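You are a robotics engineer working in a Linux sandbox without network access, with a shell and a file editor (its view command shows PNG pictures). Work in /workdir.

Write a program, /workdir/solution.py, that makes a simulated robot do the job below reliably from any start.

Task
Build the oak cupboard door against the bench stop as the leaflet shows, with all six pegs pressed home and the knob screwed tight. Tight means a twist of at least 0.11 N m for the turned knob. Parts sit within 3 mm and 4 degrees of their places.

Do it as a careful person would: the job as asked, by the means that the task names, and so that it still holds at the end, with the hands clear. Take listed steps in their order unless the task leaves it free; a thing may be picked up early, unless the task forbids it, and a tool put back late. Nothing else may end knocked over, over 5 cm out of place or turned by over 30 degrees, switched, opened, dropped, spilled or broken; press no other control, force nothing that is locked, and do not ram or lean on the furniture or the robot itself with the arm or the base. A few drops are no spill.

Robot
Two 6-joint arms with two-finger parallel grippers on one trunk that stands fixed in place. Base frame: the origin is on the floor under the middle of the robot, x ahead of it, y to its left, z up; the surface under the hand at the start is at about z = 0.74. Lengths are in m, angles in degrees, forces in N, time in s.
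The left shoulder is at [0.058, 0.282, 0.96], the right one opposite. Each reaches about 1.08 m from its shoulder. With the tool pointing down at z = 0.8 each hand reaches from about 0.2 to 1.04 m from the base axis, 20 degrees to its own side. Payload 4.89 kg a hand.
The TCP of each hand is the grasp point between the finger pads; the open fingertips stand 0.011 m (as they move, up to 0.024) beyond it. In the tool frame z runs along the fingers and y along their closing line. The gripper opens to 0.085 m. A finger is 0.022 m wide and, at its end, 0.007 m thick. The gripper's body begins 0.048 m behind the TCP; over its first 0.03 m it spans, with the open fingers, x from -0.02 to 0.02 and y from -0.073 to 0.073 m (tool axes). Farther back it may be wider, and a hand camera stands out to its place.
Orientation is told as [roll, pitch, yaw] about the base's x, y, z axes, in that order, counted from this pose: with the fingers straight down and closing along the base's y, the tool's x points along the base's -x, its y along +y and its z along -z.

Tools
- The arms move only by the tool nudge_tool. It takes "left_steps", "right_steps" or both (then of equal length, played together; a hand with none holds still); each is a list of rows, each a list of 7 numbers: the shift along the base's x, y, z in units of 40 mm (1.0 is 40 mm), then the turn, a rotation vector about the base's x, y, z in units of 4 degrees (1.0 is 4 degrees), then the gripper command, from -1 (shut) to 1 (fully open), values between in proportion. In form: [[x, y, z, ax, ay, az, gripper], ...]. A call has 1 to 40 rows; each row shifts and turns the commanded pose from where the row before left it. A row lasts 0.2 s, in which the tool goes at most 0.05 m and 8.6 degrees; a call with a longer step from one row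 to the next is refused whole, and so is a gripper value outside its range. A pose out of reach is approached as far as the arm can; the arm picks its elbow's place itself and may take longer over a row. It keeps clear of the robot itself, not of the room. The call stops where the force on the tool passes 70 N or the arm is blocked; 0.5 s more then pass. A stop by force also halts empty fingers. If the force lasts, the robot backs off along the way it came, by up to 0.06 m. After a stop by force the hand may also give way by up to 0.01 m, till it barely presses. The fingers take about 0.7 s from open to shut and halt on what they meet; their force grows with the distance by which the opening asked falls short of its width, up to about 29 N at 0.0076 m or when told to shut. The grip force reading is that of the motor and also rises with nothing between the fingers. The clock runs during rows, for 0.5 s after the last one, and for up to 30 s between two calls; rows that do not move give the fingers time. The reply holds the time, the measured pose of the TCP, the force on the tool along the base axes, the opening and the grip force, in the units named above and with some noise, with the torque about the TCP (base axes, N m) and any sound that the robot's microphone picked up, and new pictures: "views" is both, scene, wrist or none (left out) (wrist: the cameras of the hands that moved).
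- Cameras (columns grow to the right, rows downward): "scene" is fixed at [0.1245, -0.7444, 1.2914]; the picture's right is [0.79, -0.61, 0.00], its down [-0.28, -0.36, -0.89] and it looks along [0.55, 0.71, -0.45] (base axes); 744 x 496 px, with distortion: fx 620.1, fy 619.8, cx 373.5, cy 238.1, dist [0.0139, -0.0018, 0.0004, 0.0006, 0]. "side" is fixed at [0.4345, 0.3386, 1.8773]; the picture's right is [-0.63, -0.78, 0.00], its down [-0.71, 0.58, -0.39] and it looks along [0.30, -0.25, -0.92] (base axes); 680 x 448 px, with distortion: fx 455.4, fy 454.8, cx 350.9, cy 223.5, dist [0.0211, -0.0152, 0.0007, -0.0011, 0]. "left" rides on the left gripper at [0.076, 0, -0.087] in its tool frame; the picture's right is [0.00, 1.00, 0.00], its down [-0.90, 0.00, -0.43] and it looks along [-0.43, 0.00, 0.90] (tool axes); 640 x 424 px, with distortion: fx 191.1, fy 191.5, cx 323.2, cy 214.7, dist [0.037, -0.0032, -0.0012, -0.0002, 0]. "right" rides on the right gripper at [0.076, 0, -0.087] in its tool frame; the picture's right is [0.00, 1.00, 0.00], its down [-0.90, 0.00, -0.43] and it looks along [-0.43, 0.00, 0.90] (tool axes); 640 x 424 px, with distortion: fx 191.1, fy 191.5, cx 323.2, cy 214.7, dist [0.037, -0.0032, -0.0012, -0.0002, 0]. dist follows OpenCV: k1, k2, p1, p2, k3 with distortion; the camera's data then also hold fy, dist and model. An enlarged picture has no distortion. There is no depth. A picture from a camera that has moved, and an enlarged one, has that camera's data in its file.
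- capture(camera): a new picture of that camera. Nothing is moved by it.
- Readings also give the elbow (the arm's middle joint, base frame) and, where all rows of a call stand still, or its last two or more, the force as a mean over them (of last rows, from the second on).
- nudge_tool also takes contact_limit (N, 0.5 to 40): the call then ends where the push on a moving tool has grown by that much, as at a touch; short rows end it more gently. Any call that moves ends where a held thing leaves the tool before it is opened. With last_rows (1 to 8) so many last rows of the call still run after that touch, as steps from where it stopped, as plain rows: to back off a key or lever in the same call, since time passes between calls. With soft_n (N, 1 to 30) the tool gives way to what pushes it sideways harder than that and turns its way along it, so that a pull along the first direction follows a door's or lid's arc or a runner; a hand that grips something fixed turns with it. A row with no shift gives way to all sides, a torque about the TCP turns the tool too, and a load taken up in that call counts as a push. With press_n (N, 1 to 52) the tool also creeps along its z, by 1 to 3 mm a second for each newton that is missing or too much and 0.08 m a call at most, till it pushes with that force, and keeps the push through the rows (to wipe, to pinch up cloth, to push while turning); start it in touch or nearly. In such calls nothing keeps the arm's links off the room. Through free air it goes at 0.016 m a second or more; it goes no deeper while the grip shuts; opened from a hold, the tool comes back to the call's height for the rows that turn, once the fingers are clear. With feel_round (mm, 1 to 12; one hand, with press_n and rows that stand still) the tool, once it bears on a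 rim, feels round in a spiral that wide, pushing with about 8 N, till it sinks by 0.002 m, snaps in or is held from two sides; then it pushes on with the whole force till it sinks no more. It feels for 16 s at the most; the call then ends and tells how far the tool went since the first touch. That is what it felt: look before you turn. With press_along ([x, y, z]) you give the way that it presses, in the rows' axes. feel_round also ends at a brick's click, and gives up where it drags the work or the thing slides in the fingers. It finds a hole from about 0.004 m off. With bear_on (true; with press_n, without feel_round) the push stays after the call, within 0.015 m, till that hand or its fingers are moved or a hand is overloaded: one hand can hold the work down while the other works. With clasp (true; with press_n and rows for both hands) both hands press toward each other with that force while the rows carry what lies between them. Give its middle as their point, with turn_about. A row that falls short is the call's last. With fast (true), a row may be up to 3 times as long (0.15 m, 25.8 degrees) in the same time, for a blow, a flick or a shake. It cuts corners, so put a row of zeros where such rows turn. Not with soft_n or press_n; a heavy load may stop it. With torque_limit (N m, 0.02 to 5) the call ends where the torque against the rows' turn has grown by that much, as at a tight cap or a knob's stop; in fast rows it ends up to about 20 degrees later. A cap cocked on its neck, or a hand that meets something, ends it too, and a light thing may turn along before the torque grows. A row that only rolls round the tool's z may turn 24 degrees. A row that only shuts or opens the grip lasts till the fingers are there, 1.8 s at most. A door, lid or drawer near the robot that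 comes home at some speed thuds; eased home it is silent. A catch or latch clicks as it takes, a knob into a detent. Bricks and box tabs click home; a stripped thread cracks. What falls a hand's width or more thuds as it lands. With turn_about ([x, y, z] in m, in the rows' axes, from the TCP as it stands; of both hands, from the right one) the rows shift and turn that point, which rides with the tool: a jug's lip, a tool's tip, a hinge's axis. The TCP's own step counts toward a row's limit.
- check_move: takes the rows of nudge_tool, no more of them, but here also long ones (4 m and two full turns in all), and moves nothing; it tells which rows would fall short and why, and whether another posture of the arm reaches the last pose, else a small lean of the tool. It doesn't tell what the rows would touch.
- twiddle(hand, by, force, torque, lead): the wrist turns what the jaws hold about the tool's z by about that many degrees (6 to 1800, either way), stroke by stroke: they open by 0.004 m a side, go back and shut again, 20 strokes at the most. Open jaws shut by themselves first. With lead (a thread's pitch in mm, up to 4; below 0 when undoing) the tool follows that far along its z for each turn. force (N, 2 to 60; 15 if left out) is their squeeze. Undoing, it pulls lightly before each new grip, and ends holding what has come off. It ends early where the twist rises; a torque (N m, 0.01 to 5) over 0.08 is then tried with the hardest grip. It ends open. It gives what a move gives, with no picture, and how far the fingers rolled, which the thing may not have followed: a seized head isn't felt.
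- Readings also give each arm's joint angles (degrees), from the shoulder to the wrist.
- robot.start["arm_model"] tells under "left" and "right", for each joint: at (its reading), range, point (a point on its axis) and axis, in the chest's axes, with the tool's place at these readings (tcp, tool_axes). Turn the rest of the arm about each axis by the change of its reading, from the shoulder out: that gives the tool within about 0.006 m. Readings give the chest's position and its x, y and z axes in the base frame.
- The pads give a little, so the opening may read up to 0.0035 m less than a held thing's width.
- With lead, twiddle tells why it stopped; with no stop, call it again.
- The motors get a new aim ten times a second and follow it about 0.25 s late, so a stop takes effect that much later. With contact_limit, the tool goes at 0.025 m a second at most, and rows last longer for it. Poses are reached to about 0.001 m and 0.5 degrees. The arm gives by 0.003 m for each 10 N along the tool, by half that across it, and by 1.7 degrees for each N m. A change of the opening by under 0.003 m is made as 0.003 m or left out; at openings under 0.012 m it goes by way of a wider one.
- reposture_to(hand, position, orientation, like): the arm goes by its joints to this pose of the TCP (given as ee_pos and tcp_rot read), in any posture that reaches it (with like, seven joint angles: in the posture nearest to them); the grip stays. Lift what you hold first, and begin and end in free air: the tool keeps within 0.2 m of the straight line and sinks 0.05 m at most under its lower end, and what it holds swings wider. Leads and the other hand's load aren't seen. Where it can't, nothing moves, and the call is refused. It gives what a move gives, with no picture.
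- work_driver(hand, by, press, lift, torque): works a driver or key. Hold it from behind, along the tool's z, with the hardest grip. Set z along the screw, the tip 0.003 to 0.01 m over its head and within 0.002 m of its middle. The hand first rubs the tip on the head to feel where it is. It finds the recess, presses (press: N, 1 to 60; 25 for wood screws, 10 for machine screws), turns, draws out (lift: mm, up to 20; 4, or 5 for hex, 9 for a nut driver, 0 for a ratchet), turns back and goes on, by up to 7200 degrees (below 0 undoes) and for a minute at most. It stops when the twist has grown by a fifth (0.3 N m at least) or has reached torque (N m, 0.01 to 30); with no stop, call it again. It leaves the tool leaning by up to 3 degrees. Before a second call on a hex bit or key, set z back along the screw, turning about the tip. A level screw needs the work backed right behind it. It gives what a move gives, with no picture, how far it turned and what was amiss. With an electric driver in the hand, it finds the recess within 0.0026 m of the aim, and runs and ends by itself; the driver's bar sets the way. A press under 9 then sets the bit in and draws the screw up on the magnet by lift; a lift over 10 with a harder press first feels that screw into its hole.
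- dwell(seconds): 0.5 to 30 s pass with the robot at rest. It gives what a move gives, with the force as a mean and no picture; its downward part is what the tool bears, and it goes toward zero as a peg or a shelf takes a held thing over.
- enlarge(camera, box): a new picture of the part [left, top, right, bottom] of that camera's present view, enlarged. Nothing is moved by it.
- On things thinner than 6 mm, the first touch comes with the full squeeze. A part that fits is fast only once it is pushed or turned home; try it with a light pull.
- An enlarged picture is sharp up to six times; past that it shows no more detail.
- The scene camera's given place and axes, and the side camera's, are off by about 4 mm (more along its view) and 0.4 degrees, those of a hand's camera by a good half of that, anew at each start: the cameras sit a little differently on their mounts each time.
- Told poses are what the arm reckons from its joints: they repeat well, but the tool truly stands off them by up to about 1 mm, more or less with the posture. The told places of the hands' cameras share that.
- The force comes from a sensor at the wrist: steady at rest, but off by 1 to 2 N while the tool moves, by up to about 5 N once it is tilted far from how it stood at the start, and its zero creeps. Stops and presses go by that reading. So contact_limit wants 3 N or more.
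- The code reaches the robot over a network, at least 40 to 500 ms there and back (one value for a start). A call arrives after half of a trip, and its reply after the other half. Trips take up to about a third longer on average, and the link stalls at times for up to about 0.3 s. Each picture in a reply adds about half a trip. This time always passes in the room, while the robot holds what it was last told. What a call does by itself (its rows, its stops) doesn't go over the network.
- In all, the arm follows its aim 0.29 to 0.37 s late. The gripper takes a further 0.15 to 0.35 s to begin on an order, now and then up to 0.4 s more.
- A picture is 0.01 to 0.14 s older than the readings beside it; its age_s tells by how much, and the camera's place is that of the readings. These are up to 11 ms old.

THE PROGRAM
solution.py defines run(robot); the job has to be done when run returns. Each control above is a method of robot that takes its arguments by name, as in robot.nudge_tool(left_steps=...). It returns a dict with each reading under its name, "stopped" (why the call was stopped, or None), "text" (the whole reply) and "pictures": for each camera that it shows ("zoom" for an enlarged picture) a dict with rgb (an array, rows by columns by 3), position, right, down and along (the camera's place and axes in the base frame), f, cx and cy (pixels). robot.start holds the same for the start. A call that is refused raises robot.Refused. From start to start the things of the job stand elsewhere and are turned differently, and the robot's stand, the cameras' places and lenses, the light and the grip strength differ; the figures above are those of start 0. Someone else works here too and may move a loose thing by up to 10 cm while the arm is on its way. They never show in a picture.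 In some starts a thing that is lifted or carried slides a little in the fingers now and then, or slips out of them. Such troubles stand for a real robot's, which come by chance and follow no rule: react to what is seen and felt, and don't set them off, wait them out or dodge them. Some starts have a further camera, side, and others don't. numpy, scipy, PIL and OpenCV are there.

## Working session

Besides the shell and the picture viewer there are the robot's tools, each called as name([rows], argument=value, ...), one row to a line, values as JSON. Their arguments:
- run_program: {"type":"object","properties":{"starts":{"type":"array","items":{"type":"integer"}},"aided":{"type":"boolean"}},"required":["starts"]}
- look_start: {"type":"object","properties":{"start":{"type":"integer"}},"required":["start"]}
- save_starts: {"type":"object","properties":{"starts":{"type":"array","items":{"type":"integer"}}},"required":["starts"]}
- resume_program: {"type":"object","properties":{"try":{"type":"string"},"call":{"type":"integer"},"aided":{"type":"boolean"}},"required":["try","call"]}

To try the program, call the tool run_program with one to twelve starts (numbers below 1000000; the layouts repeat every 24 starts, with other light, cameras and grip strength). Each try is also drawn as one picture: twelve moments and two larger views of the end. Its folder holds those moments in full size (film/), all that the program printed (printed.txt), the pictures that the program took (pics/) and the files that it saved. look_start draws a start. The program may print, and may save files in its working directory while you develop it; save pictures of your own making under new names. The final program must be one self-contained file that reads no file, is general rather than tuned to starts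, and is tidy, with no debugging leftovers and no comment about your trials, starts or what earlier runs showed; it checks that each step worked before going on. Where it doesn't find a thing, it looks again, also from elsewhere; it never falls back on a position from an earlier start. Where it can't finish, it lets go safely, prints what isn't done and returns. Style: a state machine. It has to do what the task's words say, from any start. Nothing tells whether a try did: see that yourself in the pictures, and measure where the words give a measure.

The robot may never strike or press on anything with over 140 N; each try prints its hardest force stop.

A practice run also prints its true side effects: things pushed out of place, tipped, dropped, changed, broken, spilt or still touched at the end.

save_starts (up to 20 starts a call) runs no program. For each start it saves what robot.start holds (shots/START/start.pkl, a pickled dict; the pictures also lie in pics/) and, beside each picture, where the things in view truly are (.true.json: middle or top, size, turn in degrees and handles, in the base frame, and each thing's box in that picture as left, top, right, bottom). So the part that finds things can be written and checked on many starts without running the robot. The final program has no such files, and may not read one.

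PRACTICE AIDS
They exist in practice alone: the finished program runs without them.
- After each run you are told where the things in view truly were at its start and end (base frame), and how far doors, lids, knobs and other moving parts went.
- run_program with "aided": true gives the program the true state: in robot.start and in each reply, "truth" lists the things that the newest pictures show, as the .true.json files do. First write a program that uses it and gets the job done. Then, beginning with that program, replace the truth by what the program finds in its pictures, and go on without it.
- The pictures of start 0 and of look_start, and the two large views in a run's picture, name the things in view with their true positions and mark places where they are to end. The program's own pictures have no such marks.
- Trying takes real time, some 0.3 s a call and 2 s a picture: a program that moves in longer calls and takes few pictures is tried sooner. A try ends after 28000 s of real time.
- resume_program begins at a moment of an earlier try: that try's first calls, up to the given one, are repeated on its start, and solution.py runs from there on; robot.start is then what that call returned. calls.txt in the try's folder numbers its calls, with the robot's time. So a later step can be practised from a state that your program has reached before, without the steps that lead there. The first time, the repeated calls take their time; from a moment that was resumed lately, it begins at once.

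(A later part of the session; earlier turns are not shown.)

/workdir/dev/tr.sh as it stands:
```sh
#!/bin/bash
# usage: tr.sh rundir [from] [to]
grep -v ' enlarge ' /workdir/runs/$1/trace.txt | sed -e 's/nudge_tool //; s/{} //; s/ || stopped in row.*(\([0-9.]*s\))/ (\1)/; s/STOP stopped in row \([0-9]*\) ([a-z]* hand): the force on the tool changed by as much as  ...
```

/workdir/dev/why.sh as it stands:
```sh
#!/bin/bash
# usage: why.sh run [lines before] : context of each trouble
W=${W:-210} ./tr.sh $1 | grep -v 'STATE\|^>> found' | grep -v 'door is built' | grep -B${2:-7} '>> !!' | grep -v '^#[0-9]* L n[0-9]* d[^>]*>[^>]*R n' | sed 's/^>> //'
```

run_program(starts=[4,6,8,0,9,10,11,12,13,14,15,16])

```text
start 4: the program ran to its end; ended at 1137 s after 492 calls; force stops 0; side effects: none; picture: runs/028_start4/film.png
truly, at the start (base frame, m): closing stile middle [0.62, 0.046, 0.755], turned 91.0 degrees; end rail middle [0.603, 0.466, 0.75], turned -11.0 degrees; middle rail middle [0.746, 0.022, 0.75], turned 44.0 degrees; end rail middle [0.806, 0.535, 0.75], turned -5.0 degrees; tongued board middle [0.615, -0.232, 0.75], turned 130.0 degrees; tongued board middle [0.663, -0.493, 0.75], turned 95.0 degrees; tongued board middle [0.718, -0.208, 0.75], turned -84.0 degrees; tongued board middle [0.678, -0.362, 0.75], turned 60.0 degrees; tongued board middle [0.858, -0.172, 0.75], turned -81.0 degrees; tongued board middle [0.805, -0.302, 0.75], turned 99.0 degrees; joint peg middle [0.829, 0.385, 0.762], turned -90.0 degrees; joint peg middle [0.757, 0.328, 0.747], turned -134.0 degrees; joint peg middle [0.693, 0.177, 0.747], turned -171.0 degrees; joint peg middle [1.069, 0.286, 0.747], turned 116.0 degrees; joint peg middle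 [1.012, 0.318, 0.747], turned 112.0 degrees; joint peg middle [0.822, 0.135, 0.747], turned 120.0 degrees
truly, at the end (base frame, m): closing stile middle [0.719, 0.051, 0.755], turned 90.0 degrees; end rail middle [0.8, -0.074, 0.75], turned 90.0 degrees; middle rail middle [0.8, 0.051, 0.75], turned 90.0 degrees; end rail middle [0.8, 0.176, 0.75], turned -90.0 degrees; tongued board middle [0.8, -0.012, 0.75], turned 90.0 degrees; tongued board middle [0.76, 0.113, 0.75], turned 90.0 degrees; tongued board middle [0.84, -0.012, 0.75], turned -90.0 degrees; tongued board middle [0.76, -0.012, 0.75], turned 90.0 degrees; tongued board middle [0.84, 0.113, 0.75], turned -90.0 degrees; tongued board middle [0.8, 0.113, 0.75], turned 90.0 degrees; joint peg middle [0.876, 0.051, 0.76], turned -91.0 degrees; joint peg middle [0.724, 0.051, 0.76], turned -139.0 degrees; joint peg middle [0.876, 0.176, 0.76], turned 137.0 degrees; joint peg middle [0.724, -0.074, 0.76], turned 57.0 degrees; joint peg middle [0.724, 0.176, 0.76], turned 60.0 degrees; joint peg middle [0.876, -0.074, 0.76], turned 145.0 degrees
the rails in the hinge stile: stopped in row 21 (left hand): the held thing left the tool; the commanded pose is now the measured one
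The door is built.

start 6: the program ran to its end; ended at 1298 s after 554 calls; force stops 0; side effects: none; picture: runs/028_start6/film.png
truly, at the start (base frame, m): closing stile middle [0.496, 0.115, 0.755], turned 95.0 degrees; end rail middle [0.637, 0.584, 0.75], turned -88.0 degrees; middle rail middle [0.653, 0.116, 0.75], turned -42.0 degrees; end rail middle [0.577, 0.335, 0.75], turned 76.0 degrees; tongued board middle [0.473, -0.137, 0.75], turned -87.0 degrees; tongued board middle [0.605, -0.377, 0.75], turned 2.0 degrees; tongued board middle [0.598, -0.078, 0.75], turned 60.0 degrees; tongued board middle [0.567, -0.223, 0.75], turned 65.0 degrees; tongued board middle [0.764, -0.143, 0.75], turned -82.0 degrees; tongued board middle [0.791, -0.365, 0.75], turned -139.0 degrees; joint peg middle [0.729, 0.435, 0.762], turned -90.0 degrees; joint peg middle [0.689, 0.452, 0.747], turned -118.0 degrees; joint peg middle [0.729, 0.345, 0.762], turned -90.0 degrees; joint peg middle [0.858, 0.454, 0.747], turned 61.0 degrees; joint peg middle [0.823, 0.392, 0.747], turned -130.0 degrees; joint peg middle [0.935, 0.383, 0.747], turned -99.0 degrees
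truly, at the end (base frame, m): closing stile middle [0.619, 0.101, 0.755], turned 90.0 degrees; end rail middle [0.7, -0.024, 0.75], turned 90.0 degrees; middle rail middle [0.7, 0.101, 0.75], turned -90.0 degrees; end rail middle [0.7, 0.226, 0.75], turned -90.0 degrees; tongued board middle [0.701, 0.039, 0.75], turned -90.0 degrees; tongued board middle [0.661, 0.039, 0.75], turned -90.0 degrees; tongued board middle [0.741, 0.038, 0.75], turned 90.0 degrees; tongued board middle [0.701, 0.164, 0.75], turned 90.0 degrees; tongued board middle [0.741, 0.164, 0.75], turned -90.0 degrees; tongued board middle [0.661, 0.164, 0.75], turned -90.0 degrees; joint peg middle [0.776, -0.024, 0.76], turned -89.0 degrees; joint peg middle [0.624, 0.101, 0.76], turned -83.0 degrees; joint peg middle [0.776, 0.101, 0.76], turned -90.0 degrees; joint peg middle [0.776, 0.226, 0.76], turned 58.0 degrees; joint peg middle [0.624, -0.024, 0.76], turned -135.0 degrees; joint peg middle [0.624, 0.226, 0.76], turned -81.0 degrees
Looking again for: peg
the rails in the hinge stile: stopped in row 6 (left hand): the held thing left the tool; the commanded pose is now the measured one
the pegs in the hinge stile: stopped in row 8 (left hand): the held thing left the tool; the commanded pose is now the measured one
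the knob screwed tight: the knob is not where it was
The door is built.

start 8: the program ran to its end; ended at 1080 s after 466 calls; force stops 0; side effects: none; picture: runs/028_start8/film.png
truly, at the start (base frame, m): closing stile middle [0.565, 0.061, 0.755], turned -74.0 degrees; end rail middle [0.606, 0.306, 0.75], turned -109.0 degrees; middle rail middle [0.72, 0.056, 0.75], turned -42.0 degrees; end rail middle [0.64, 0.494, 0.75], turned 155.0 degrees; tongued board middle [0.583, -0.183, 0.75], turned -107.0 degrees; tongued board middle [0.571, -0.384, 0.75], turned -99.0 degrees; tongued board middle [0.678, -0.252, 0.75], turned -90.0 degrees; tongued board middle [0.684, -0.442, 0.75], turned 109.0 degrees; tongued board middle [0.756, -0.222, 0.75], turned -72.0 degrees; tongued board middle [0.819, -0.335, 0.75], turned -148.0 degrees; joint peg middle [0.794, 0.481, 0.747], turned -59.0 degrees; joint peg middle [0.709, 0.382, 0.747], turned -3.0 degrees; joint peg middle [0.779, 0.295, 0.762], turned -90.0 degrees; joint peg middle [0.915, 0.416, 0.747], turned -157.0 degrees; joint peg middle [0.86, 0.419, 0.747], turned 98.0 degrees; joint peg middle [0.75, 0.19, 0.747], turned 84.0 degrees
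truly, at the end (base frame, m): closing stile middle [0.669, 0.05, 0.755], turned 90.0 degrees; end rail middle [0.75, 0.175, 0.75], turned -90.0 degrees; middle rail middle [0.75, 0.05, 0.75], turned -90.0 degrees; end rail middle [0.75, -0.075, 0.75], turned 90.0 degrees; tongued board middle [0.79, -0.012, 0.75], turned -90.0 degrees; tongued board middle [0.75, 0.113, 0.75], turned -90.0 degrees; tongued board middle [0.79, 0.113, 0.75], turned -90.0 degrees; tongued board middle [0.71, -0.012, 0.75], turned 90.0 degrees; tongued board middle [0.75, -0.012, 0.75], turned -90.0 degrees; tongued board middle [0.71, 0.113, 0.75], turned 90.0 degrees; joint peg middle [0.826, 0.175, 0.76], turned -100.0 degrees; joint peg middle [0.826, -0.075, 0.76], turned 80.0 degrees; joint peg middle [0.826, 0.05, 0.76], turned -90.0 degrees; joint peg middle [0.674, -0.075, 0.76], turned -121.0 degrees; joint peg middle [0.674, 0.175, 0.76], turned 92.0 degrees; joint peg middle [0.674, 0.05, 0.76], turned 102.0 degrees
the rails in the hinge stile: the rail is not where it was
The door is built.

start 0: the program ran to its end; ended at 1547 s after 606 calls; force stops 0; side effects: none; picture: runs/028_start0/film.png
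truly, at the start (base frame, m): closing stile middle [0.544, 0.102, 0.755], turned 91.0 degrees; end rail middle [0.676, 0.403, 0.75], turned -6.0 degrees; middle rail middle [0.686, 0.007, 0.75], turned -59.0 degrees; end rail middle [0.897, 0.421, 0.75], turned 10.0 degrees; tongued board middle [0.57, -0.21, 0.75], turned 174.0 degrees; tongued board middle [0.566, -0.334, 0.75], turned -141.0 degrees; tongued board middle [0.658, -0.135, 0.75], turned 87.0 degrees; tongued board middle [0.685, -0.285, 0.75], turned -110.0 degrees; tongued board middle [0.73, -0.157, 0.75], turned -87.0 degrees; tongued board middle [0.883, -0.37, 0.75], turned -29.0 degrees; joint peg middle [0.745, 0.424, 0.747], turned 65.0 degrees; joint peg middle [0.853, 0.239, 0.747], turned -71.0 degrees; joint peg middle [0.779, 0.295, 0.762], turned -90.0 degrees; joint peg middle [0.821, 0.385, 0.762], turned -90.0 degrees; joint peg middle [0.821, 0.34, 0.762], turned -90.0 degrees; joint peg middle [0.915, 0.289, 0.747], turned 35.0 degrees
truly, at the end (base frame, m): closing stile middle [0.669, 0.05, 0.755], turned 90.0 degrees; end rail middle [0.75, 0.175, 0.75], turned -90.0 degrees; middle rail middle [0.75, 0.05, 0.75], turned -90.0 degrees; end rail middle [0.75, -0.075, 0.75], turned 90.0 degrees; tongued board middle [0.79, -0.013, 0.75], turned 90.0 degrees; tongued board middle [0.75, 0.112, 0.75], turned 90.0 degrees; tongued board middle [0.709, -0.013, 0.75], turned 90.0 degrees; tongued board middle [0.75, -0.013, 0.75], turned -90.0 degrees; tongued board middle [0.79, 0.112, 0.75], turned -90.0 degrees; tongued board middle [0.71, 0.112, 0.75], turned -90.0 degrees; joint peg middle [0.674, -0.075, 0.76], turned 64.0 degrees; joint peg middle [0.674, 0.175, 0.76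], turned -63.0 degrees; joint peg middle [0.826, 0.05, 0.76], turned -90.0 degrees; joint peg middle [0.674, 0.05, 0.76], turned -90.0 degrees; joint peg middle [0.826, 0.175, 0.76], turned -90.0 degrees; joint peg middle [0.826, -0.075, 0.76], turned 80.0 degrees
calibrating the cameras: the left camera could not be calibrated
the rails in the hinge stile: the rail is not where it was
the rails in the hinge stile: the rail is not where it was
the rails in the hinge stile: stopped in row 5 (left hand): the held thing left the tool; the commanded pose is now the measured one
the rails in the hinge stile: the rail is not where it was
the boards in their grooves: stopped in row 6 (right hand): the held thing left the tool; the commanded pose is now the measured one
The door is built.

start 9: the program ran to its end; ended at 1415 s after 619 calls; force stops 0; side effects: none; picture: runs/028_start9/film.png
truly, at the start (base frame, m): closing stile middle [0.741, -0.024, 0.755], turned 93.0 degrees; end rail middle [0.686, 0.267, 0.75], turned -145.0 degrees; middle rail middle [0.604, 0.065, 0.75], turned 20.0 degrees; end rail middle [0.731, 0.534, 0.75], turned 28.0 degrees; tongued board middle [0.614, -0.208, 0.75], turned 52.0 degrees; tongued board middle [0.675, -0.36, 0.75], turned 131.0 degrees; tongued board middle [0.718, -0.242, 0.75], turned -89.0 degrees; tongued board middle [0.872, -0.511, 0.75], turned 21.0 degrees; tongued board middle [0.833, -0.219, 0.75], turned 103.0 degrees; tongued board middle [0.949, -0.339, 0.75], turned 145.0 degrees; joint peg middle [0.952, 0.434, 0.747], turned -35.0 degrees; joint peg middle [0.933, 0.165, 0.747], turned -56.0 degrees; joint peg middle [0.828, 0.173, 0.747], turned 51.0 degrees; joint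 peg middle [0.84, 0.388, 0.747], turned -66.0 degrees; joint peg middle [1.07, 0.207, 0.747], turned -64.0 degrees; joint peg middle [0.908, 0.249, 0.747], turned -38.0 degrees
truly, at the end (base frame, m): closing stile middle [0.719, 0.002, 0.755], turned 90.0 degrees; end rail middle [0.8, 0.126, 0.75], turned -90.0 degrees; middle rail middle [0.8, 0.001, 0.75], turned 90.0 degrees; end rail middle [0.8, -0.124, 0.75], turned 90.0 degrees; tongued board middle [0.839, -0.062, 0.75], turned 90.0 degrees; tongued board middle [0.8, 0.064, 0.75], turned 90.0 degrees; tongued board middle [0.84, 0.063, 0.75], turned -90.0 degrees; tongued board middle [0.76, 0.064, 0.75], turned -90.0 degrees; tongued board middle [0.799, -0.061, 0.75], turned 90.0 degrees; tongued board middle [0.759, -0.061, 0.75], turned 90.0 degrees; joint peg middle [0.876, 0.125, 0.76], turned 81.0 degrees; joint peg middle [0.724, 0.002, 0.76], turned -83.0 degrees; joint peg middle [0.876, 0.0, 0.76], turned 119.0 degrees; joint peg middle [0.876, -0.125, 0.76], turned 101.0 degrees; joint peg middle [0.724, 0.127, 0.76], turned -91.0 degrees; joint peg middle [0.724, -0.123, 0.76], turned 86.0 degrees
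the rails in the hinge stile: the grooves that were seen do not add up
the rails in the hinge stile: the grooves that were seen do not add up
the pegs in the closing stile: the peg was pushed aside and has to be looked for
the pegs in the closing stile: the peg is not where it was
the pegs in the closing stile: the peg is not where it was
the pegs in the closing stile: the peg is not where it was
the pegs in the closing stile: the peg is not where it was
The door is built.

start 10: the program ran to its end; ended at 976 s after 417 calls; force stops 0; side effects: none; picture: runs/028_start10/film.png
truly, at the start (base frame, m): closing stile middle [0.52, 0.138, 0.755], turned -63.0 degrees; end rail middle [0.528, 0.346, 0.75], turned 91.0 degrees; middle rail middle [0.857, 0.351, 0.75], turned 22.0 degrees; end rail middle [0.486, 0.441, 0.75], turned -69.0 degrees; tongued board middle [0.498, -0.074, 0.75], turned -97.0 degrees; tongued board middle [0.483, -0.295, 0.75], turned -78.0 degrees; tongued board middle [0.57, -0.186, 0.75], turned -97.0 degrees; tongued board middle [0.576, -0.363, 0.75], turned -173.0 degrees; tongued board middle [0.624, -0.098, 0.75], turned -1.0 degrees; tongued board middle [0.781, -0.265, 0.75], turned -166.0 degrees; joint peg middle [0.726, 0.534, 0.747], turned -176.0 degrees; joint peg middle [0.64, 0.423, 0.747], turned -19.0 degrees; joint peg middle [0.678, 0.293, 0.762], turned -93.0 degrees; joint peg middle [0.739, 0.447, 0.747], turned -118.0 degrees; joint peg middle [0.723, 0.336, 0.762], turned -93.0 degrees; joint peg middle [0.72, 0.291, 0.762], turned -93.0 degrees
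truly, at the end (base frame, m): closing stile middle [0.569, 0.049, 0.755], turned 90.0 degrees; end rail middle [0.65, -0.076, 0.75], turned 90.0 degrees; middle rail middle [0.65, 0.049, 0.75], turned 90.0 degrees; end rail middle [0.65, 0.174, 0.75], turned -90.0 degrees; tongued board middle [0.691, -0.013, 0.75], turned -90.0 degrees; tongued board middle [0.65, 0.112, 0.75], turned -90.0 degrees; tongued board middle [0.651, -0.013, 0.75], turned -90.0 degrees; tongued board middle [0.61, 0.112, 0.75], turned 90.0 degrees; tongued board middle [0.69, 0.112, 0.75], turned -90.0 degrees; tongued board middle [0.611, -0.013, 0.75], turned 90.0 degrees; joint peg middle [0.574, -0.076, 0.76], turned 178.0 degrees; joint peg middle [0.574, 0.049, 0.76], turned -20.0 degrees; joint peg middle [0.726, -0.076, 0.76], turned -93.0 degrees; joint peg middle [0.574, 0.174, 0.76], turned -125.0 degrees; joint peg middle [0.726, 0.174, 0.76], turned -93.0 degrees; joint peg middle [0.726, 0.049, 0.76], turned -93.0 degrees
The door is built.

start 11: the program ran to its end; ended at 1038 s after 449 calls; force stops 0; side effects: none; picture: runs/028_start11/film.png
truly, at the start (base frame, m): closing stile middle [0.454, -0.087, 0.755], turned 92.0 degrees; end rail middle [0.519, 0.19, 0.75], turned -98.0 degrees; middle rail middle [0.594, 0.007, 0.75], turned 27.0 degrees; end rail middle [0.638, 0.429, 0.75], turned 54.0 degrees; tongued board middle [0.486, -0.304, 0.75], turned 127.0 degrees; tongued board middle [0.493, -0.463, 0.75], turned -103.0 degrees; tongued board middle [0.637, -0.149, 0.75], turned -28.0 degrees; tongued board middle [0.582, -0.379, 0.75], turned -90.0 degrees; tongued board middle [0.686, -0.266, 0.75], turned -82.0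 degrees; tongued board middle [0.671, -0.468, 0.75], turned -118.0 degrees; joint peg middle [0.665, 0.319, 0.762], turned -91.0 degrees; joint peg middle [0.664, 0.274, 0.762], turned -91.0 degrees; joint peg middle [0.81, 0.087, 0.747], turned 58.0 degrees; joint peg middle [0.783, 0.282, 0.747], turned 151.0 degrees; joint peg middle [0.893, 0.122, 0.747], turned -20.0 degrees; joint peg middle [0.763, 0.141, 0.747], turned -142.0 degrees
truly, at the end (base frame, m): closing stile middle [0.569, -0.052, 0.755], turned 90.0 degrees; end rail middle [0.65, 0.074, 0.75], turned -90.0 degrees; middle rail middle [0.65, -0.051, 0.75], turned 90.0 degrees; end rail middle [0.65, -0.176, 0.75], turned 90.0 degrees; tongued board middle [0.691, -0.114, 0.75], turned 90.0 degrees; tongued board middle [0.611, -0.114, 0.75], turned -90.0 degrees; tongued board middle [0.651, -0.114, 0.75], turned -90.0 degrees; tongued board middle [0.651, 0.011, 0.75], turned -90.0 degrees; tongued board middle [0.691, 0.011, 0.75], turned -90.0 degrees; tongued board middle [0.611, 0.011, 0.75], turned -90.0 degrees; joint peg middle [0.726, -0.176, 0.76], turned -92.0 degrees; joint peg middle [0.726, -0.051, 0.76], turned -91.0 degrees; joint peg middle [0.574, -0.052, 0.76], turned 71.0 degrees; joint peg middle [0.574, -0.177, 0.76], turned 157.0 degrees; joint peg middle [0.574, 0.073, 0.76], turned -21.0 degrees; joint peg middle [0.726, 0.074, 0.76], turned -140.0 degrees
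The door is built.

start 12: the program ran to its end; ended at 1059 s after 442 calls; force stops 0; side effects: none; picture: runs/028_start12/film.png
truly, at the start (base frame, m): closing stile middle [0.635, 0.09, 0.755], turned 93.0 degrees; end rail middle [0.662, 0.293, 0.75], turned -88.0 degrees; middle rail middle [0.779, -0.021, 0.75], turned 171.0 degrees; end rail middle [0.821, 0.489, 0.75], turned 110.0 degrees; tongued board middle [0.617, -0.224, 0.75], turned -71.0 degrees; tongued board middle [0.724, -0.546, 0.75], turned -124.0 degrees; tongued board middle [0.714, -0.236, 0.75], turned -101.0 degrees; tongued board middle [0.65, -0.374, 0.75], turned -87.0 degrees; tongued board middle [0.807, -0.217, 0.75], turned 82.0 degrees; tongued board middle [0.757, -0.402, 0.75], turned -98.0 degrees; joint peg middle [0.701, 0.382, 0.747], turned -105.0 degrees; joint peg middle [0.829, 0.29, 0.762], turned -90.0 degrees; joint peg middle [0.833, 0.175, 0.747], turned -109.0 degrees; joint peg middle [1.03, 0.372, 0.747], turned -40.0 degrees; joint peg middle [0.908, 0.34, 0.747], turned -89.0 degrees; joint peg middle [0.91, 0.189, 0.747], turned -106.0 degrees
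truly, at the end (base frame, m): closing stile middle [0.719, 0.0, 0.755], turned 90.0 degrees; end rail middle [0.8, 0.125, 0.75], turned -90.0 degrees; middle rail middle [0.8, 0.0, 0.75], turned 90.0 degrees; end rail middle [0.8, -0.125, 0.75], turned 90.0 degrees; tongued board middle [0.84, -0.063, 0.75], turned -90.0 degrees; tongued board middle [0.76, 0.062, 0.75], turned -90.0 degrees; tongued board middle [0.84, 0.062, 0.75], turned -90.0 degrees; tongued board middle [0.8, 0.062, 0.75], turned -90.0 degrees; tongued board middle [0.8, -0.063, 0.75], turned 90.0 degrees; tongued board middle [0.76, -0.063, 0.75], turned -90.0 degrees; joint peg middle [0.724, 0.0, 0.76], turned -105.0 degrees; joint peg middle [0.876, 0.125, 0.76], turned -90.0 degrees; joint peg middle [0.876, 0.0, 0.76], turned -161.0 degrees; joint peg middle [0.724, 0.125, 0.76], turned -83.0 degrees; joint peg middle [0.724, -0.125, 0.76], turned -132.0 degrees; joint peg middle [0.876, -0.125, 0.76], turned -162.0 degrees
The door is built.

start 13: the program ran to its end; ended at 1117 s after 469 calls; force stops 0; side effects: none; picture: runs/028_start13/film.png
truly, at the start (base frame, m): closing stile middle [0.647, -0.136, 0.755], turned -172.0 degrees; end rail middle [0.63, 0.02, 0.75], turned -24.0 degrees; middle rail middle [0.635, 0.165, 0.75], turned -90.0 degrees; end rail middle [0.623, 0.29, 0.75], turned -1.0 degrees; tongued board middle [0.57, -0.266, 0.75], turned 164.0 degrees; tongued board middle [0.567, -0.419, 0.75], turned -126.0 degrees; tongued board middle [0.665, -0.288, 0.75], turned -89.0 degrees; tongued board middle [0.68, -0.465, 0.75], turned -102.0 degrees; tongued board middle [0.746, -0.253, 0.75], turned -121.0 degrees; tongued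 board middle [0.777, -0.504, 0.75], turned -118.0 degrees; joint peg middle [0.687, 0.319, 0.747], turned -13.0 degrees; joint peg middle [0.731, 0.265, 0.747], turned -90.0 degrees; joint peg middle [0.716, 0.05, 0.747], turned 109.0 degrees; joint peg middle [0.827, 0.297, 0.762], turned -84.0 degrees; joint peg middle [0.831, 0.252, 0.762], turned -84.0 degrees; joint peg middle [0.821, 0.18, 0.747], turned -105.0 degrees
truly, at the end (base frame, m): closing stile middle [0.669, -0.05, 0.755], turned 90.0 degrees; end rail middle [0.75, 0.075, 0.75], turned -90.0 degrees; middle rail middle [0.75, -0.05, 0.75], turned -90.0 degrees; end rail middle [0.75, -0.175, 0.75], turned 90.0 degrees; tongued board middle [0.791, -0.112, 0.75], turned 90.0 degrees; tongued board middle [0.75, 0.012, 0.75], turned -90.0 degrees; tongued board middle [0.79, 0.012, 0.75], turned -90.0 degrees; tongued board middle [0.71, -0.113, 0.75], turned -90.0 degrees; tongued board middle [0.75, -0.113, 0.75], turned -90.0 degrees; tongued board middle [0.71, 0.012, 0.75], turned -90.0 degrees; joint peg middle [0.674, -0.05, 0.76], turned 43.0 degrees; joint peg middle [0.674, 0.075, 0.76], turned -80.0 degrees; joint peg middle [0.826, -0.174, 0.76], turned 69.0 degrees; joint peg middle [0.826, 0.076, 0.76], turned -81.0 degrees; joint peg middle [0.826, -0.049, 0.76], turned -74.0 degrees; joint peg middle [0.674, -0.175, 0.76], turned 154.0 degrees
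Looking again for: peg
the pegs in the closing stile: the peg was pushed aside and has to be looked for
The door is built.

start 14: the program ran to its end; ended at 981 s after 569 calls; force stops 0; side effects: none; picture: runs/028_start14/film.png
truly, at the start (base frame, m): closing stile middle [0.661, -0.017, 0.755], turned 103.0 degrees; end rail middle [0.662, 0.24, 0.75], turned -81.0 degrees; middle rail middle [0.685, 0.165, 0.75], turned -90.0 degrees; end rail middle [0.704, 0.363, 0.75], turned 121.0 degrees; tongued board middle [0.636, -0.26, 0.75], turned -91.0 degrees; tongued board middle [0.589, -0.437, 0.75], turned 97.0 degrees; tongued board middle [0.735, -0.341, 0.75], turned 87.0 degrees; tongued board middle [0.676, -0.507, 0.75], turned 106.0 degrees; tongued board middle [0.772, -0.214, 0.75], turned -83.0 degrees; tongued board middle [0.925, -0.486, 0.75], turned 168.0 degrees; joint peg middle [0.845, 0.36, 0.747], turned 117.0 degrees; joint peg middle [0.79, 0.228, 0.747], turned -107.0 degrees; joint peg middle [0.782, 0.094, 0.747], turned 90.0 degrees; joint peg middle [0.98, 0.354, 0.747], turned -111.0 degrees; joint peg middle [1.044, 0.253, 0.747], turned 162.0 degrees; joint peg middle [0.983, 0.106, 0.747], turned -48.0 degrees
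truly, at the end (base frame, m): closing stile middle [0.594, -0.028, 0.755], turned 89.0 degrees; end rail middle [0.808, 0.113, 0.762], turned -126.0 degrees; middle rail middle [0.734, 0.015, 0.762], turned -128.0 degrees; end rail middle [0.656, -0.087, 0.766], turned 54.0 degrees; tongued board middle [0.621, -0.271, 0.75], turned -45.0 degrees; tongued board middle [0.589, -0.437, 0.75], turned 97.0 degrees; tongued board middle [0.735, -0.341, 0.75], turned 87.0 degrees; tongued board middle [0.676, -0.507, 0.75], turned 106.0 degrees; tongued board middle [0.82, -0.311, 0.75], turned -90.0 degrees; tongued board middle [0.925, -0.486, 0.75], turned 168.0 degrees; joint peg middle [0.845, 0.36, 0.747], turned 117.0 degrees; joint peg middle [0.79, 0.228, 0.747], turned -107.0 degrees; joint peg middle [0.794, -0.033, 0.763], turned 112.0 degrees; joint peg middle [0.98, 0.354, 0.747], turned -111.0 degrees; joint peg middle [0.66, -0.37, 0.758], turned 102.0 degrees; joint peg middle [0.721, -0.135, 0.774], turned 135.0 degrees
the rails in the hinge stile: the rail is not home
the pegs in the hinge stile: the peg is blocked in its hole
letting go: stopped in row 10 (left hand): the held thing left the tool; the commanded pose is now the measured one
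Looking again for: peg
Looking again for: peg
the pegs in the hinge stile: the peg has slid in the fingers
Looking again for: peg
Looking again for: peg
the pegs in the hinge stile: the stile is not where it was
the pegs in the hinge stile: the stile is not where it was
Looking again for: peg
the pegs in the hinge stile: the stile is not where it was
the pegs in the hinge stile: the stile is not where it was
the pegs in the hinge stile: the stile is not where it was
Looking again for: peg
Looking again for: peg
the pegs in the hinge stile: the stile is not where it was
Not done: the pegs in the hinge stile; the boards in their grooves; the closing stile on the rails; the pegs in the closing stile; the knob screwed tight; the door against the stop

start 15: the program ran to its end; ended at 1201 s after 537 calls; force stops 0; side effects: none; picture: runs/028_start15/film.png
truly, at the start (base frame, m): closing stile middle [0.656, 0.108, 0.755], turned 137.0 degrees; end rail middle [0.619, 0.334, 0.75], turned -94.0 degrees; middle rail middle [0.635, 0.265, 0.75], turned -90.0 degrees; end rail middle [0.783, 0.543, 0.75], turned 130.0 degrees; tongued board middle [0.532, -0.112, 0.75], turned -82.0 degrees; tongued board middle [0.577, -0.273, 0.75], turned 8.0 degrees; tongued board middle [0.618, -0.134, 0.75], turned -100.0 degrees; tongued board middle [0.678, -0.256, 0.75], turned -102.0 degrees; tongued board middle [0.729, -0.125, 0.75], turned -28.0 degrees; tongued board middle [0.88, -0.252, 0.75], turned -104.0 degrees; joint peg middle [0.681, 0.437, 0.747], turned 10.0 degrees; joint peg middle [0.743, 0.365, 0.747], turned 84.0 degrees; joint peg middle [0.787, 0.311, 0.762], turned -90.0 degrees; joint peg middle [1.008, 0.377, 0.747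], turned 87.0 degrees; joint peg middle [0.9, 0.351, 0.747], turned 146.0 degrees; joint peg middle [0.815, 0.248, 0.747], turned 39.0 degrees
truly, at the end (base frame, m): closing stile middle [0.669, 0.049, 0.755], turned 90.0 degrees; end rail middle [0.75, 0.174, 0.75], turned -90.0 degrees; middle rail middle [0.75, 0.049, 0.75], turned -90.0 degrees; end rail middle [0.75, -0.076, 0.75], turned 90.0 degrees; tongued board middle [0.79, 0.112, 0.75], turned -90.0 degrees; tongued board middle [0.75, -0.014, 0.75], turned -90.0 degrees; tongued board middle [0.79, -0.013, 0.75], turned -90.0 degrees; tongued board middle [0.75, 0.111, 0.75], turned -90.0 degrees; tongued board middle [0.71, -0.014, 0.75], turned -90.0 degrees; tongued board middle [0.71, 0.111, 0.75], turned -90.0 degrees; joint peg middle [0.674, 0.049, 0.76], turned 23.0 degrees; joint peg middle [0.826, -0.075, 0.76], turned 81.0 degrees; joint peg middle [0.826, 0.05, 0.76], turned -89.0 degrees; joint peg middle [0.674, -0.076, 0.76], turned 63.0 degrees; joint peg middle [0.674, 0.174, 0.76], turned 113.0 degrees; joint peg middle [0.826, 0.175, 0.76], turned 44.0 degrees
the knob screwed tight: the way in was not found
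The door is built.

start 16: the program ran to its end; ended at 787 s after 418 calls; force stops 0; side effects: none; picture: runs/028_start16/film.png
truly, at the start (base frame, m): closing stile middle [0.614, -0.033, 0.755], turned 64.0 degrees; end rail middle [0.592, 0.29, 0.75], turned -82.0 degrees; middle rail middle [0.62, 0.154, 0.75], turned -96.0 degrees; end rail middle [0.634, 0.498, 0.75], turned -128.0 degrees; tongued board middle [0.522, -0.241, 0.75], turned 25.0 degrees; tongued board middle [0.532, -0.423, 0.75], turned -67.0 degrees; tongued board middle [0.609, -0.269, 0.75], turned -91.0 degrees; tongued board middle [0.63, -0.44, 0.75], turned -98.0 degrees; tongued board middle [0.741, -0.225, 0.75], turned -168.0 degrees; tongued board middle [0.865, -0.407, 0.75], turned 19.0 degrees; joint peg middle [0.823, 0.373, 0.747], turned -74.0 degrees; joint peg middle [0.729, 0.29, 0.762], turned -90.0 degrees; joint peg middle [0.804, 0.186, 0.747], turned -27.0 degrees; joint peg middle [0.778, 0.419, 0.747], turned 100.0 degrees; joint peg middle [0.908, 0.268, 0.747], turned -72.0 degrees; joint peg middle [0.957, 0.234, 0.747], turned -96.0 degrees
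truly, at the end (base frame, m): closing stile middle [0.619, 0.004, 0.755], turned 90.0 degrees; end rail middle [0.7, 0.127, 0.75], turned -91.0 degrees; middle rail middle [0.7, 0.002, 0.75], turned -91.0 degrees; end rail middle [0.7, -0.123, 0.75], turned 89.0 degrees; tongued board middle [0.741, -0.061, 0.75], turned -90.0 degrees; tongued board middle [0.661, -0.06, 0.75], turned -90.0 degrees; tongued board middle [0.701, -0.06, 0.75], turned -90.0 degrees; tongued board middle [0.701, 0.065, 0.75], turned -90.0 degrees; tongued board middle [0.741, 0.064, 0.75], turned 90.0 degrees; tongued board middle [0.661, 0.065, 0.75], turned -90.0 degrees; joint peg middle [0.624, 0.003, 0.76], turned -65.0 degrees; joint peg middle [0.776, 0.001, 0.76], turned -99.0 degrees; joint peg middle [0.804, 0.186, 0.747], turned -27.0 degrees; joint peg middle [0.776, 0.126, 0.76], turned 100.0 degrees; joint peg middle [0.776, -0.124, 0.76], turned -126.0 degrees; joint peg middle [0.955, 0.234, 0.747], turned 173.0 degrees
the pegs in the hinge stile: stopped in row 8 (left hand): the held thing left the tool; the commanded pose is now the measured one
the pegs in the hinge stile: the peg has slid in the fingers
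the pegs in the closing stile: no free route for the left hand
letting go: no free route for the left hand
letting go: no free route for the left hand
letting go: no free route for the left hand
letting go: no free route for the left hand
letting go: no free route for the left hand
letting go: no free route for the left hand
letting go: no free route for the left hand
letting go: no free route for the left hand
Not done: the pegs in the closing stile; the knob screwed tight; the door against the stop
```

```bash
cd /workdir/dev; cp -r . /tmp/v028 2>/dev/null; mkdir -p v028; cp [a-g]_*.py v028/; W=200 ./tr.sh 028_start14 | grep -v STATE | awk '/rail is not home/{f=NR} {a[NR]=$0} END{for(i=f-22;i<=f;i++)print a[i]}'
```

```text
>> fit peg v 107 (741.2 169.7 6.3 y90.1 p-0 r0) d [1.4,-0.3,0.0] h1.00 s1.00
>> lay rail left (662.0 239.6 0.0 y9.4 p-0 r0) aim [9.0,0.0,0.0] gap 0.051 cost 0.15 to (749.4 74.7 0.0 y0.0 p-0 r0) [0.0,0.0,0.0]
>> reach rail left (662.0 239.6 0.0 y9.4 p-0 r0) aim [9.0,0.0,0.0] gap 0.051 cost 0.05 
#108 L n20 d[-77.8,69.3,45.1] g0.20 -> [0.6613,0.2389,0.8089] [-0.2,-0.2,9.5] F[-0.1,-0.3,0.0] gap 0.0515 t=204.7
>> fit rail v 109 (662.2 240.3 0.0 y9.4 p-0 r0) d [0.2,0.6,0.0] b1.00 h1.00 l1.00 r1.00
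#110 {cl4} L n3 d[0.5,0.9,-44.9] g0.20 -> [0.6617,0.2396,0.7641] [-0.2,-0.1,9.5] F[-0.8,0.3,0.2] gap 0.0515 t=207.6
#111 L n1 d[0.0,0.0,0.0] g-1.00 -> [0.6616,0.2395,0.7641] [-0.2,-0.1,9.5] F[-0.4,0.1,0.5] gap 0.04 t=209.5
#112 L n11 d[86.8,-165.1,30.0] g-1.00 -> [0.7483,0.0743,0.7939] [0.2,-0.2,0.2] F[-0.2,0.7,-0.2] gap 0.04 t=212.5
#113 {cl4} L n2 d[0.1,0.2,-33.9] g-1.00 -> [0.7489,0.0741,0.764] [0.2,-0.2,0.2] F[0.2,-0.2,0.1] gap 0.04 t=214.9 TOUCH
#114 L n1 d[0.0,0.0,0.0] g0.20 -> [0.7488,0.0741,0.764] [0.2,-0.2,0.2] F[0.0,-0.3,0.8] gap 0.0512 t=216.3
>> fit rail v 115 (749.3 74.4 0.0 y0.1 p-0 r0) d [-0.4,0.2,0.0] b1.00 h0.83 l0.96 r1.00
>> reach rail left (749.3 74.4 0.0 y0.1 p-0 r0) aim [0.0,0.0,0.0] gap 0.051 cost -0.10 
>> fit rail v 116 (749.2 74.4 0.0 y0.1 p-0 r0) d [-0.1,-0.0,0.0] b1.00 h0.92 l0.96 r1.00
#117 {cl4} L n1 d[0.4,0.3,0.1] g0.20 -> [0.7492,0.075,0.764] [-0.3,0.0,0.2] F[-0.2,-0.1,0.4] gap 0.0512 t=218.0
#118 L n1 d[0.0,0.0,0.0] g-1.00 -> [0.7493,0.0748,0.7641] [-0.2,0.2,0.2] F[-0.4,-0.2,1.2] gap 0.04 t=219.9
#119 L n3 d[-0.0,0.1,0.3] g-1.00 -> [0.7492,0.0748,0.7641] [-0.2,0.2,0.2] F[-0.1,-0.2,0.9] gap 0.04 t=221.3
#120 {cl10} L n4 d[53.6,0.0,0.1] g-1.00 -> [0.7999,0.0749,0.7639] [-0.1,0.6,-0.1] F[-1.6,-0.1,1.0] gap 0.04 t=224.7 TOUCH
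#121 L n1 d[0.0,0.0,0.0] g0.20 -> [0.7999,0.0749,0.7639] [-0.1,0.5,-0.1] F[-0.5,0.3,0.2] gap 0.0512 t=226.0
#122 L n29 d[-102.0,-75.2,109.0] g1.00 -> [0.697,0.0009,0.8726] [0.2,-0.3,-180.0] F[0.0,0.2,0.3] gap 0.0851 t=232.6
>> fit stile v 123 (879.5 -50.2 0.0 y-90.0 p-0 r0) d [0.0,0.0,0.0] 
>> fit rail v 123 (800.6 -50.0 0.0 y179.9 p-0 r0) d [0.1,0.0,0.0] f1.00 h1.00 l1.00 r1.00
>> fit rail v 123 (800.6 74.7 0.0 y-0.4 p-0 r0) d [0.9,-0.1,0.0] b1.00 h1.00 l1.00 r0.76
>> !! the rails in the hinge stile: the rail is not home
```

```bash
cd /workdir/dev; W=200 ./why.sh 028_start14 14 | sed -n 17,60p
```

```text
#204 R n19 d[-375.3,-499.0,113.2] g1.00 -> [0.4989,-0.5492,0.9515] [0.0,0.0,-0.1] F[-0.1,-0.7,0.1] gap 0.0851 t=400.9
#205 L n24 d[468.2,-427.7,-139.5] g-0.43 -> [0.9684,0.1226,0.8099] [0.1,45.2,131.4] F[0.5,-0.6,2.8] gap 0.0244 t=406.5
fit peg v 206 (976.4 113.0 6.6 y-47.8 p-0 r0) d [-0.0,0.1,0.0] h1.00 s1.00
#207 {cl4} L n3 d[-0.3,-0.1,-48.1] g-0.43 -> [0.9684,0.1227,0.7643] [0.0,45.3,131.9] F[0.5,-0.8,3.3] gap 0.0244 t=409.7 TOUCH
#208 L n3 d[-0.5,-0.4,1.0] g-0.43 -> [0.9677,0.122,0.7653] [0.3,44.8,132.6] F[0.4,-0.4,2.3] gap 0.0244 t=411.1
#209 L n1 d[0.0,0.0,0.0] g-1.00 -> [0.9677,0.1221,0.7653] [0.3,44.8,132.6] F[0.4,-0.5,2.5] gap 0.0132 t=412.4
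#210 L n30 d[-111.2,-297.9,47.3] g-1.00 -> [0.8568,-0.1752,0.8123] [-0.1,-45.3,-0.2] F[0.2,-0.7,1.4] gap 0.0132 t=419.3
fit peg v 211 (876.1 -175.3 60.1 y-3.7 p86 r0) d [0.2,-0.0,-0.7] h1.00 s1.00
fit peg v 211 (876.2 -175.3 60.2 y-4.3 p87 r0) d [0.3,-0.0,-0.7] h1.00 s1.00
fit peg v 211 (875.9 -175.3 60.1 y-3.0 p85 r0) d [0.0,-0.0,-0.8] h1.00 s1.00
fit stile v 212 (882.5 -50.4 -0.8 y-89.9 p-0 r0) d [2.1,0.2,-0.8] f1.00 h0.75 l0.91 r0.72
#213 L n3 d[2.1,0.1,-9.1] g-1.00 -> [0.8582,-0.1745,0.803] [-0.1,-45.3,-0.2] F[0.6,-0.7,1.5] gap 0.0132 t=421.3
#214 {cl4} L n1 d[0.2,-0.3,-8.9] g-1.00 -> [0.8589,-0.1752,0.7954] [0.3,-44.9,0.1] F[-1.0,-0.2,3.9] gap 0.0132 t=422.4
#215 {cl18} L n1 d[-0.1,-0.1,-7.4] g-1.00 -> [0.8585,-0.1752,0.7934] [0.1,-45.7,-0.2] F[-1.0,0.8,10.8] gap 0.0132 t=423.5
!! the pegs in the hinge stile: the peg is blocked in its hole
#216 L n17 d[-175.8,345.7,21.8] g-1.00 -> [0.6808,-0.0108,0.8134] [0.1,-45.8,-0.3] F[0.4,-0.3,1.9] gap 0.0 t=426.2 STOP stopped in row 10 (left hand): the held thing left the tool; the commanded pose 
!! letting go: stopped in row 10 (left hand): the held thing left the tool; the commanded pose is now the measured one
#217 L n18 d[-180.8,560.8,135.5] g1.00 -> [0.5,0.5502,0.9479] [-0.1,-0.2,-0.2] F[-0.6,0.3,0.0] gap 0.0851 t=430.6
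fit stile v 229 (873.0 -52.9 0.0 y-90.0 p-0 r0) d [-7.4,-2.2,0.0] b0.18 f0.00 h0.00 l0.93 r0.00
fit rail v 229 (800.0 -50.7 0.0 y179.9 p-0 r0) d [-0.0,-0.4,0.0] f0.04 h0.00 l0.00 r0.01
fit rail v 229 (800.2 -175.5 0.0 y-0.4 p-0 r0) d [0.0,0.0,0.0] b0.00 h0.00 l0.00 r0.00
fit rail v 229 (800.0 76.2 0.0 y-0.7 p-0 r0) d [0.0,1.3,0.0] b0.00 h0.00 l0.04 r0.08
!! Looking again for: peg
fit stile v 244 (879.2 -52.0 0.0 y-89.2 p-0 r0) d [-1.2,-1.3,0.0] b0.07 f0.09 h0.03 l0.00 r0.04
fit rail v 244 (802.2 -50.4 0.0 y180.0 p-0 r0) d [2.1,-0.1,0.0] f0.21 h0.02 l0.00 r0.03
fit rail v 244 (800.2 -175.5 0.0 y-0.4 p-0 r0) d [0.0,0.0,0.0] b0.00 h0.03 l0.00 r0.01
fit rail v 244 (800.0 73.9 0.0 y0.7 p-0 r0) d [0.0,-0.9,0.0] b0.00 h0.00 l0.04 r0.10
!! Looking again for: peg
--
#281 {cl4} L n2 d[0.0,0.0,-33.9] g-1.00 -> [0.7052,0.2499,0.7653] [0.0,-45.3,0.1] F[1.0,0.3,1.5] gap 0.0132 t=525.9 TOUCH
#282 L n1 d[0.0,0.0,0.0] g-0.43 -> [0.7052,0.2499,0.7654] [0.3,-44.9,-0.1] F[0.4,-0.2,1.4] gap 0.0249 t=527.3
fit peg v 283 (722.9 252.2 6.3 y-179.5 p-0 r0) d [2.4,2.3,0.0] h0.95 s0.94
stand_peg peg left (722.9 252.2 6.3 y-179.5 p-0 r0) aim [0.0,-45.0,0.0] gap 0.024 cost 0.45 to (875.6 -175.7 36.0 y160.0 p90 r0) [-20.0,45.0,0.0]
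reach peg left (722.9 252.2 6.3 y-179.5 p-0 r0) aim [0.0,-45.0,0.0] gap 0.024 cost 0.07 
#284 L n18 d[30.4,2.4,43.9] g-0.43 -> [0.7354,0.2513,0.8093] [-0.1,45.0,0.2] F[-2.1,0.1,0.8] gap 0.0249 t=532.7
fit peg v 285 (719.9 252.3 6.3 y-179.7 p-0 r0) d [-3.0,0.1,0.0] h0.98 s1.00
#286 {cl4} L n3 d[-3.0,0.4,-48.0] g-0.43 -> [0.732,0.2526,0.7645] [0.0,45.0,0.3] F[-1.7,-0.4,1.4] gap 0.0249 t=535.9 TOUCH
#287 L n3 d[0.5,-0.2,1.0] g-0.43 -> [0.733,0.2523,0.7655] [-0.1,45.0,0.2] F[-2.2,0.2,0.9] gap 0.0249 t=537.2
#288 L n1 d[0.0,0.0,0.0] g-1.00 -> [0.733,0.2524,0.7655] [-0.1,45.0,0.2] F[-2.0,0.1,0.8] gap 0.0132 t=538.8
#289 L n20 d[124.9,-421.5,47.5] g-1.00 -> [0.8576,-0.1692,0.8136] [-0.2,-44.8,-19.7] F[0.3,-0.6,1.7] gap 0.0132 t=543.6
fit peg v 290 (875.8 -175.2 60.5 y-7.3 p81 r-2) d [0.3,0.5,-1.1] h0.31 s0.97
fit peg v 290 (875.9 -175.3 60.8 y-4.9 p82 r-2) d [0.4,0.4,-0.8] h0.31 s0.95
fit peg v 290 (875.7 -175.2 60.3 y-8.3 p80 r-2) d [0.2,0.5,-1.2] h0.38 s0.97
!! the pegs in the hinge stile: the peg has slid in the fingers
```

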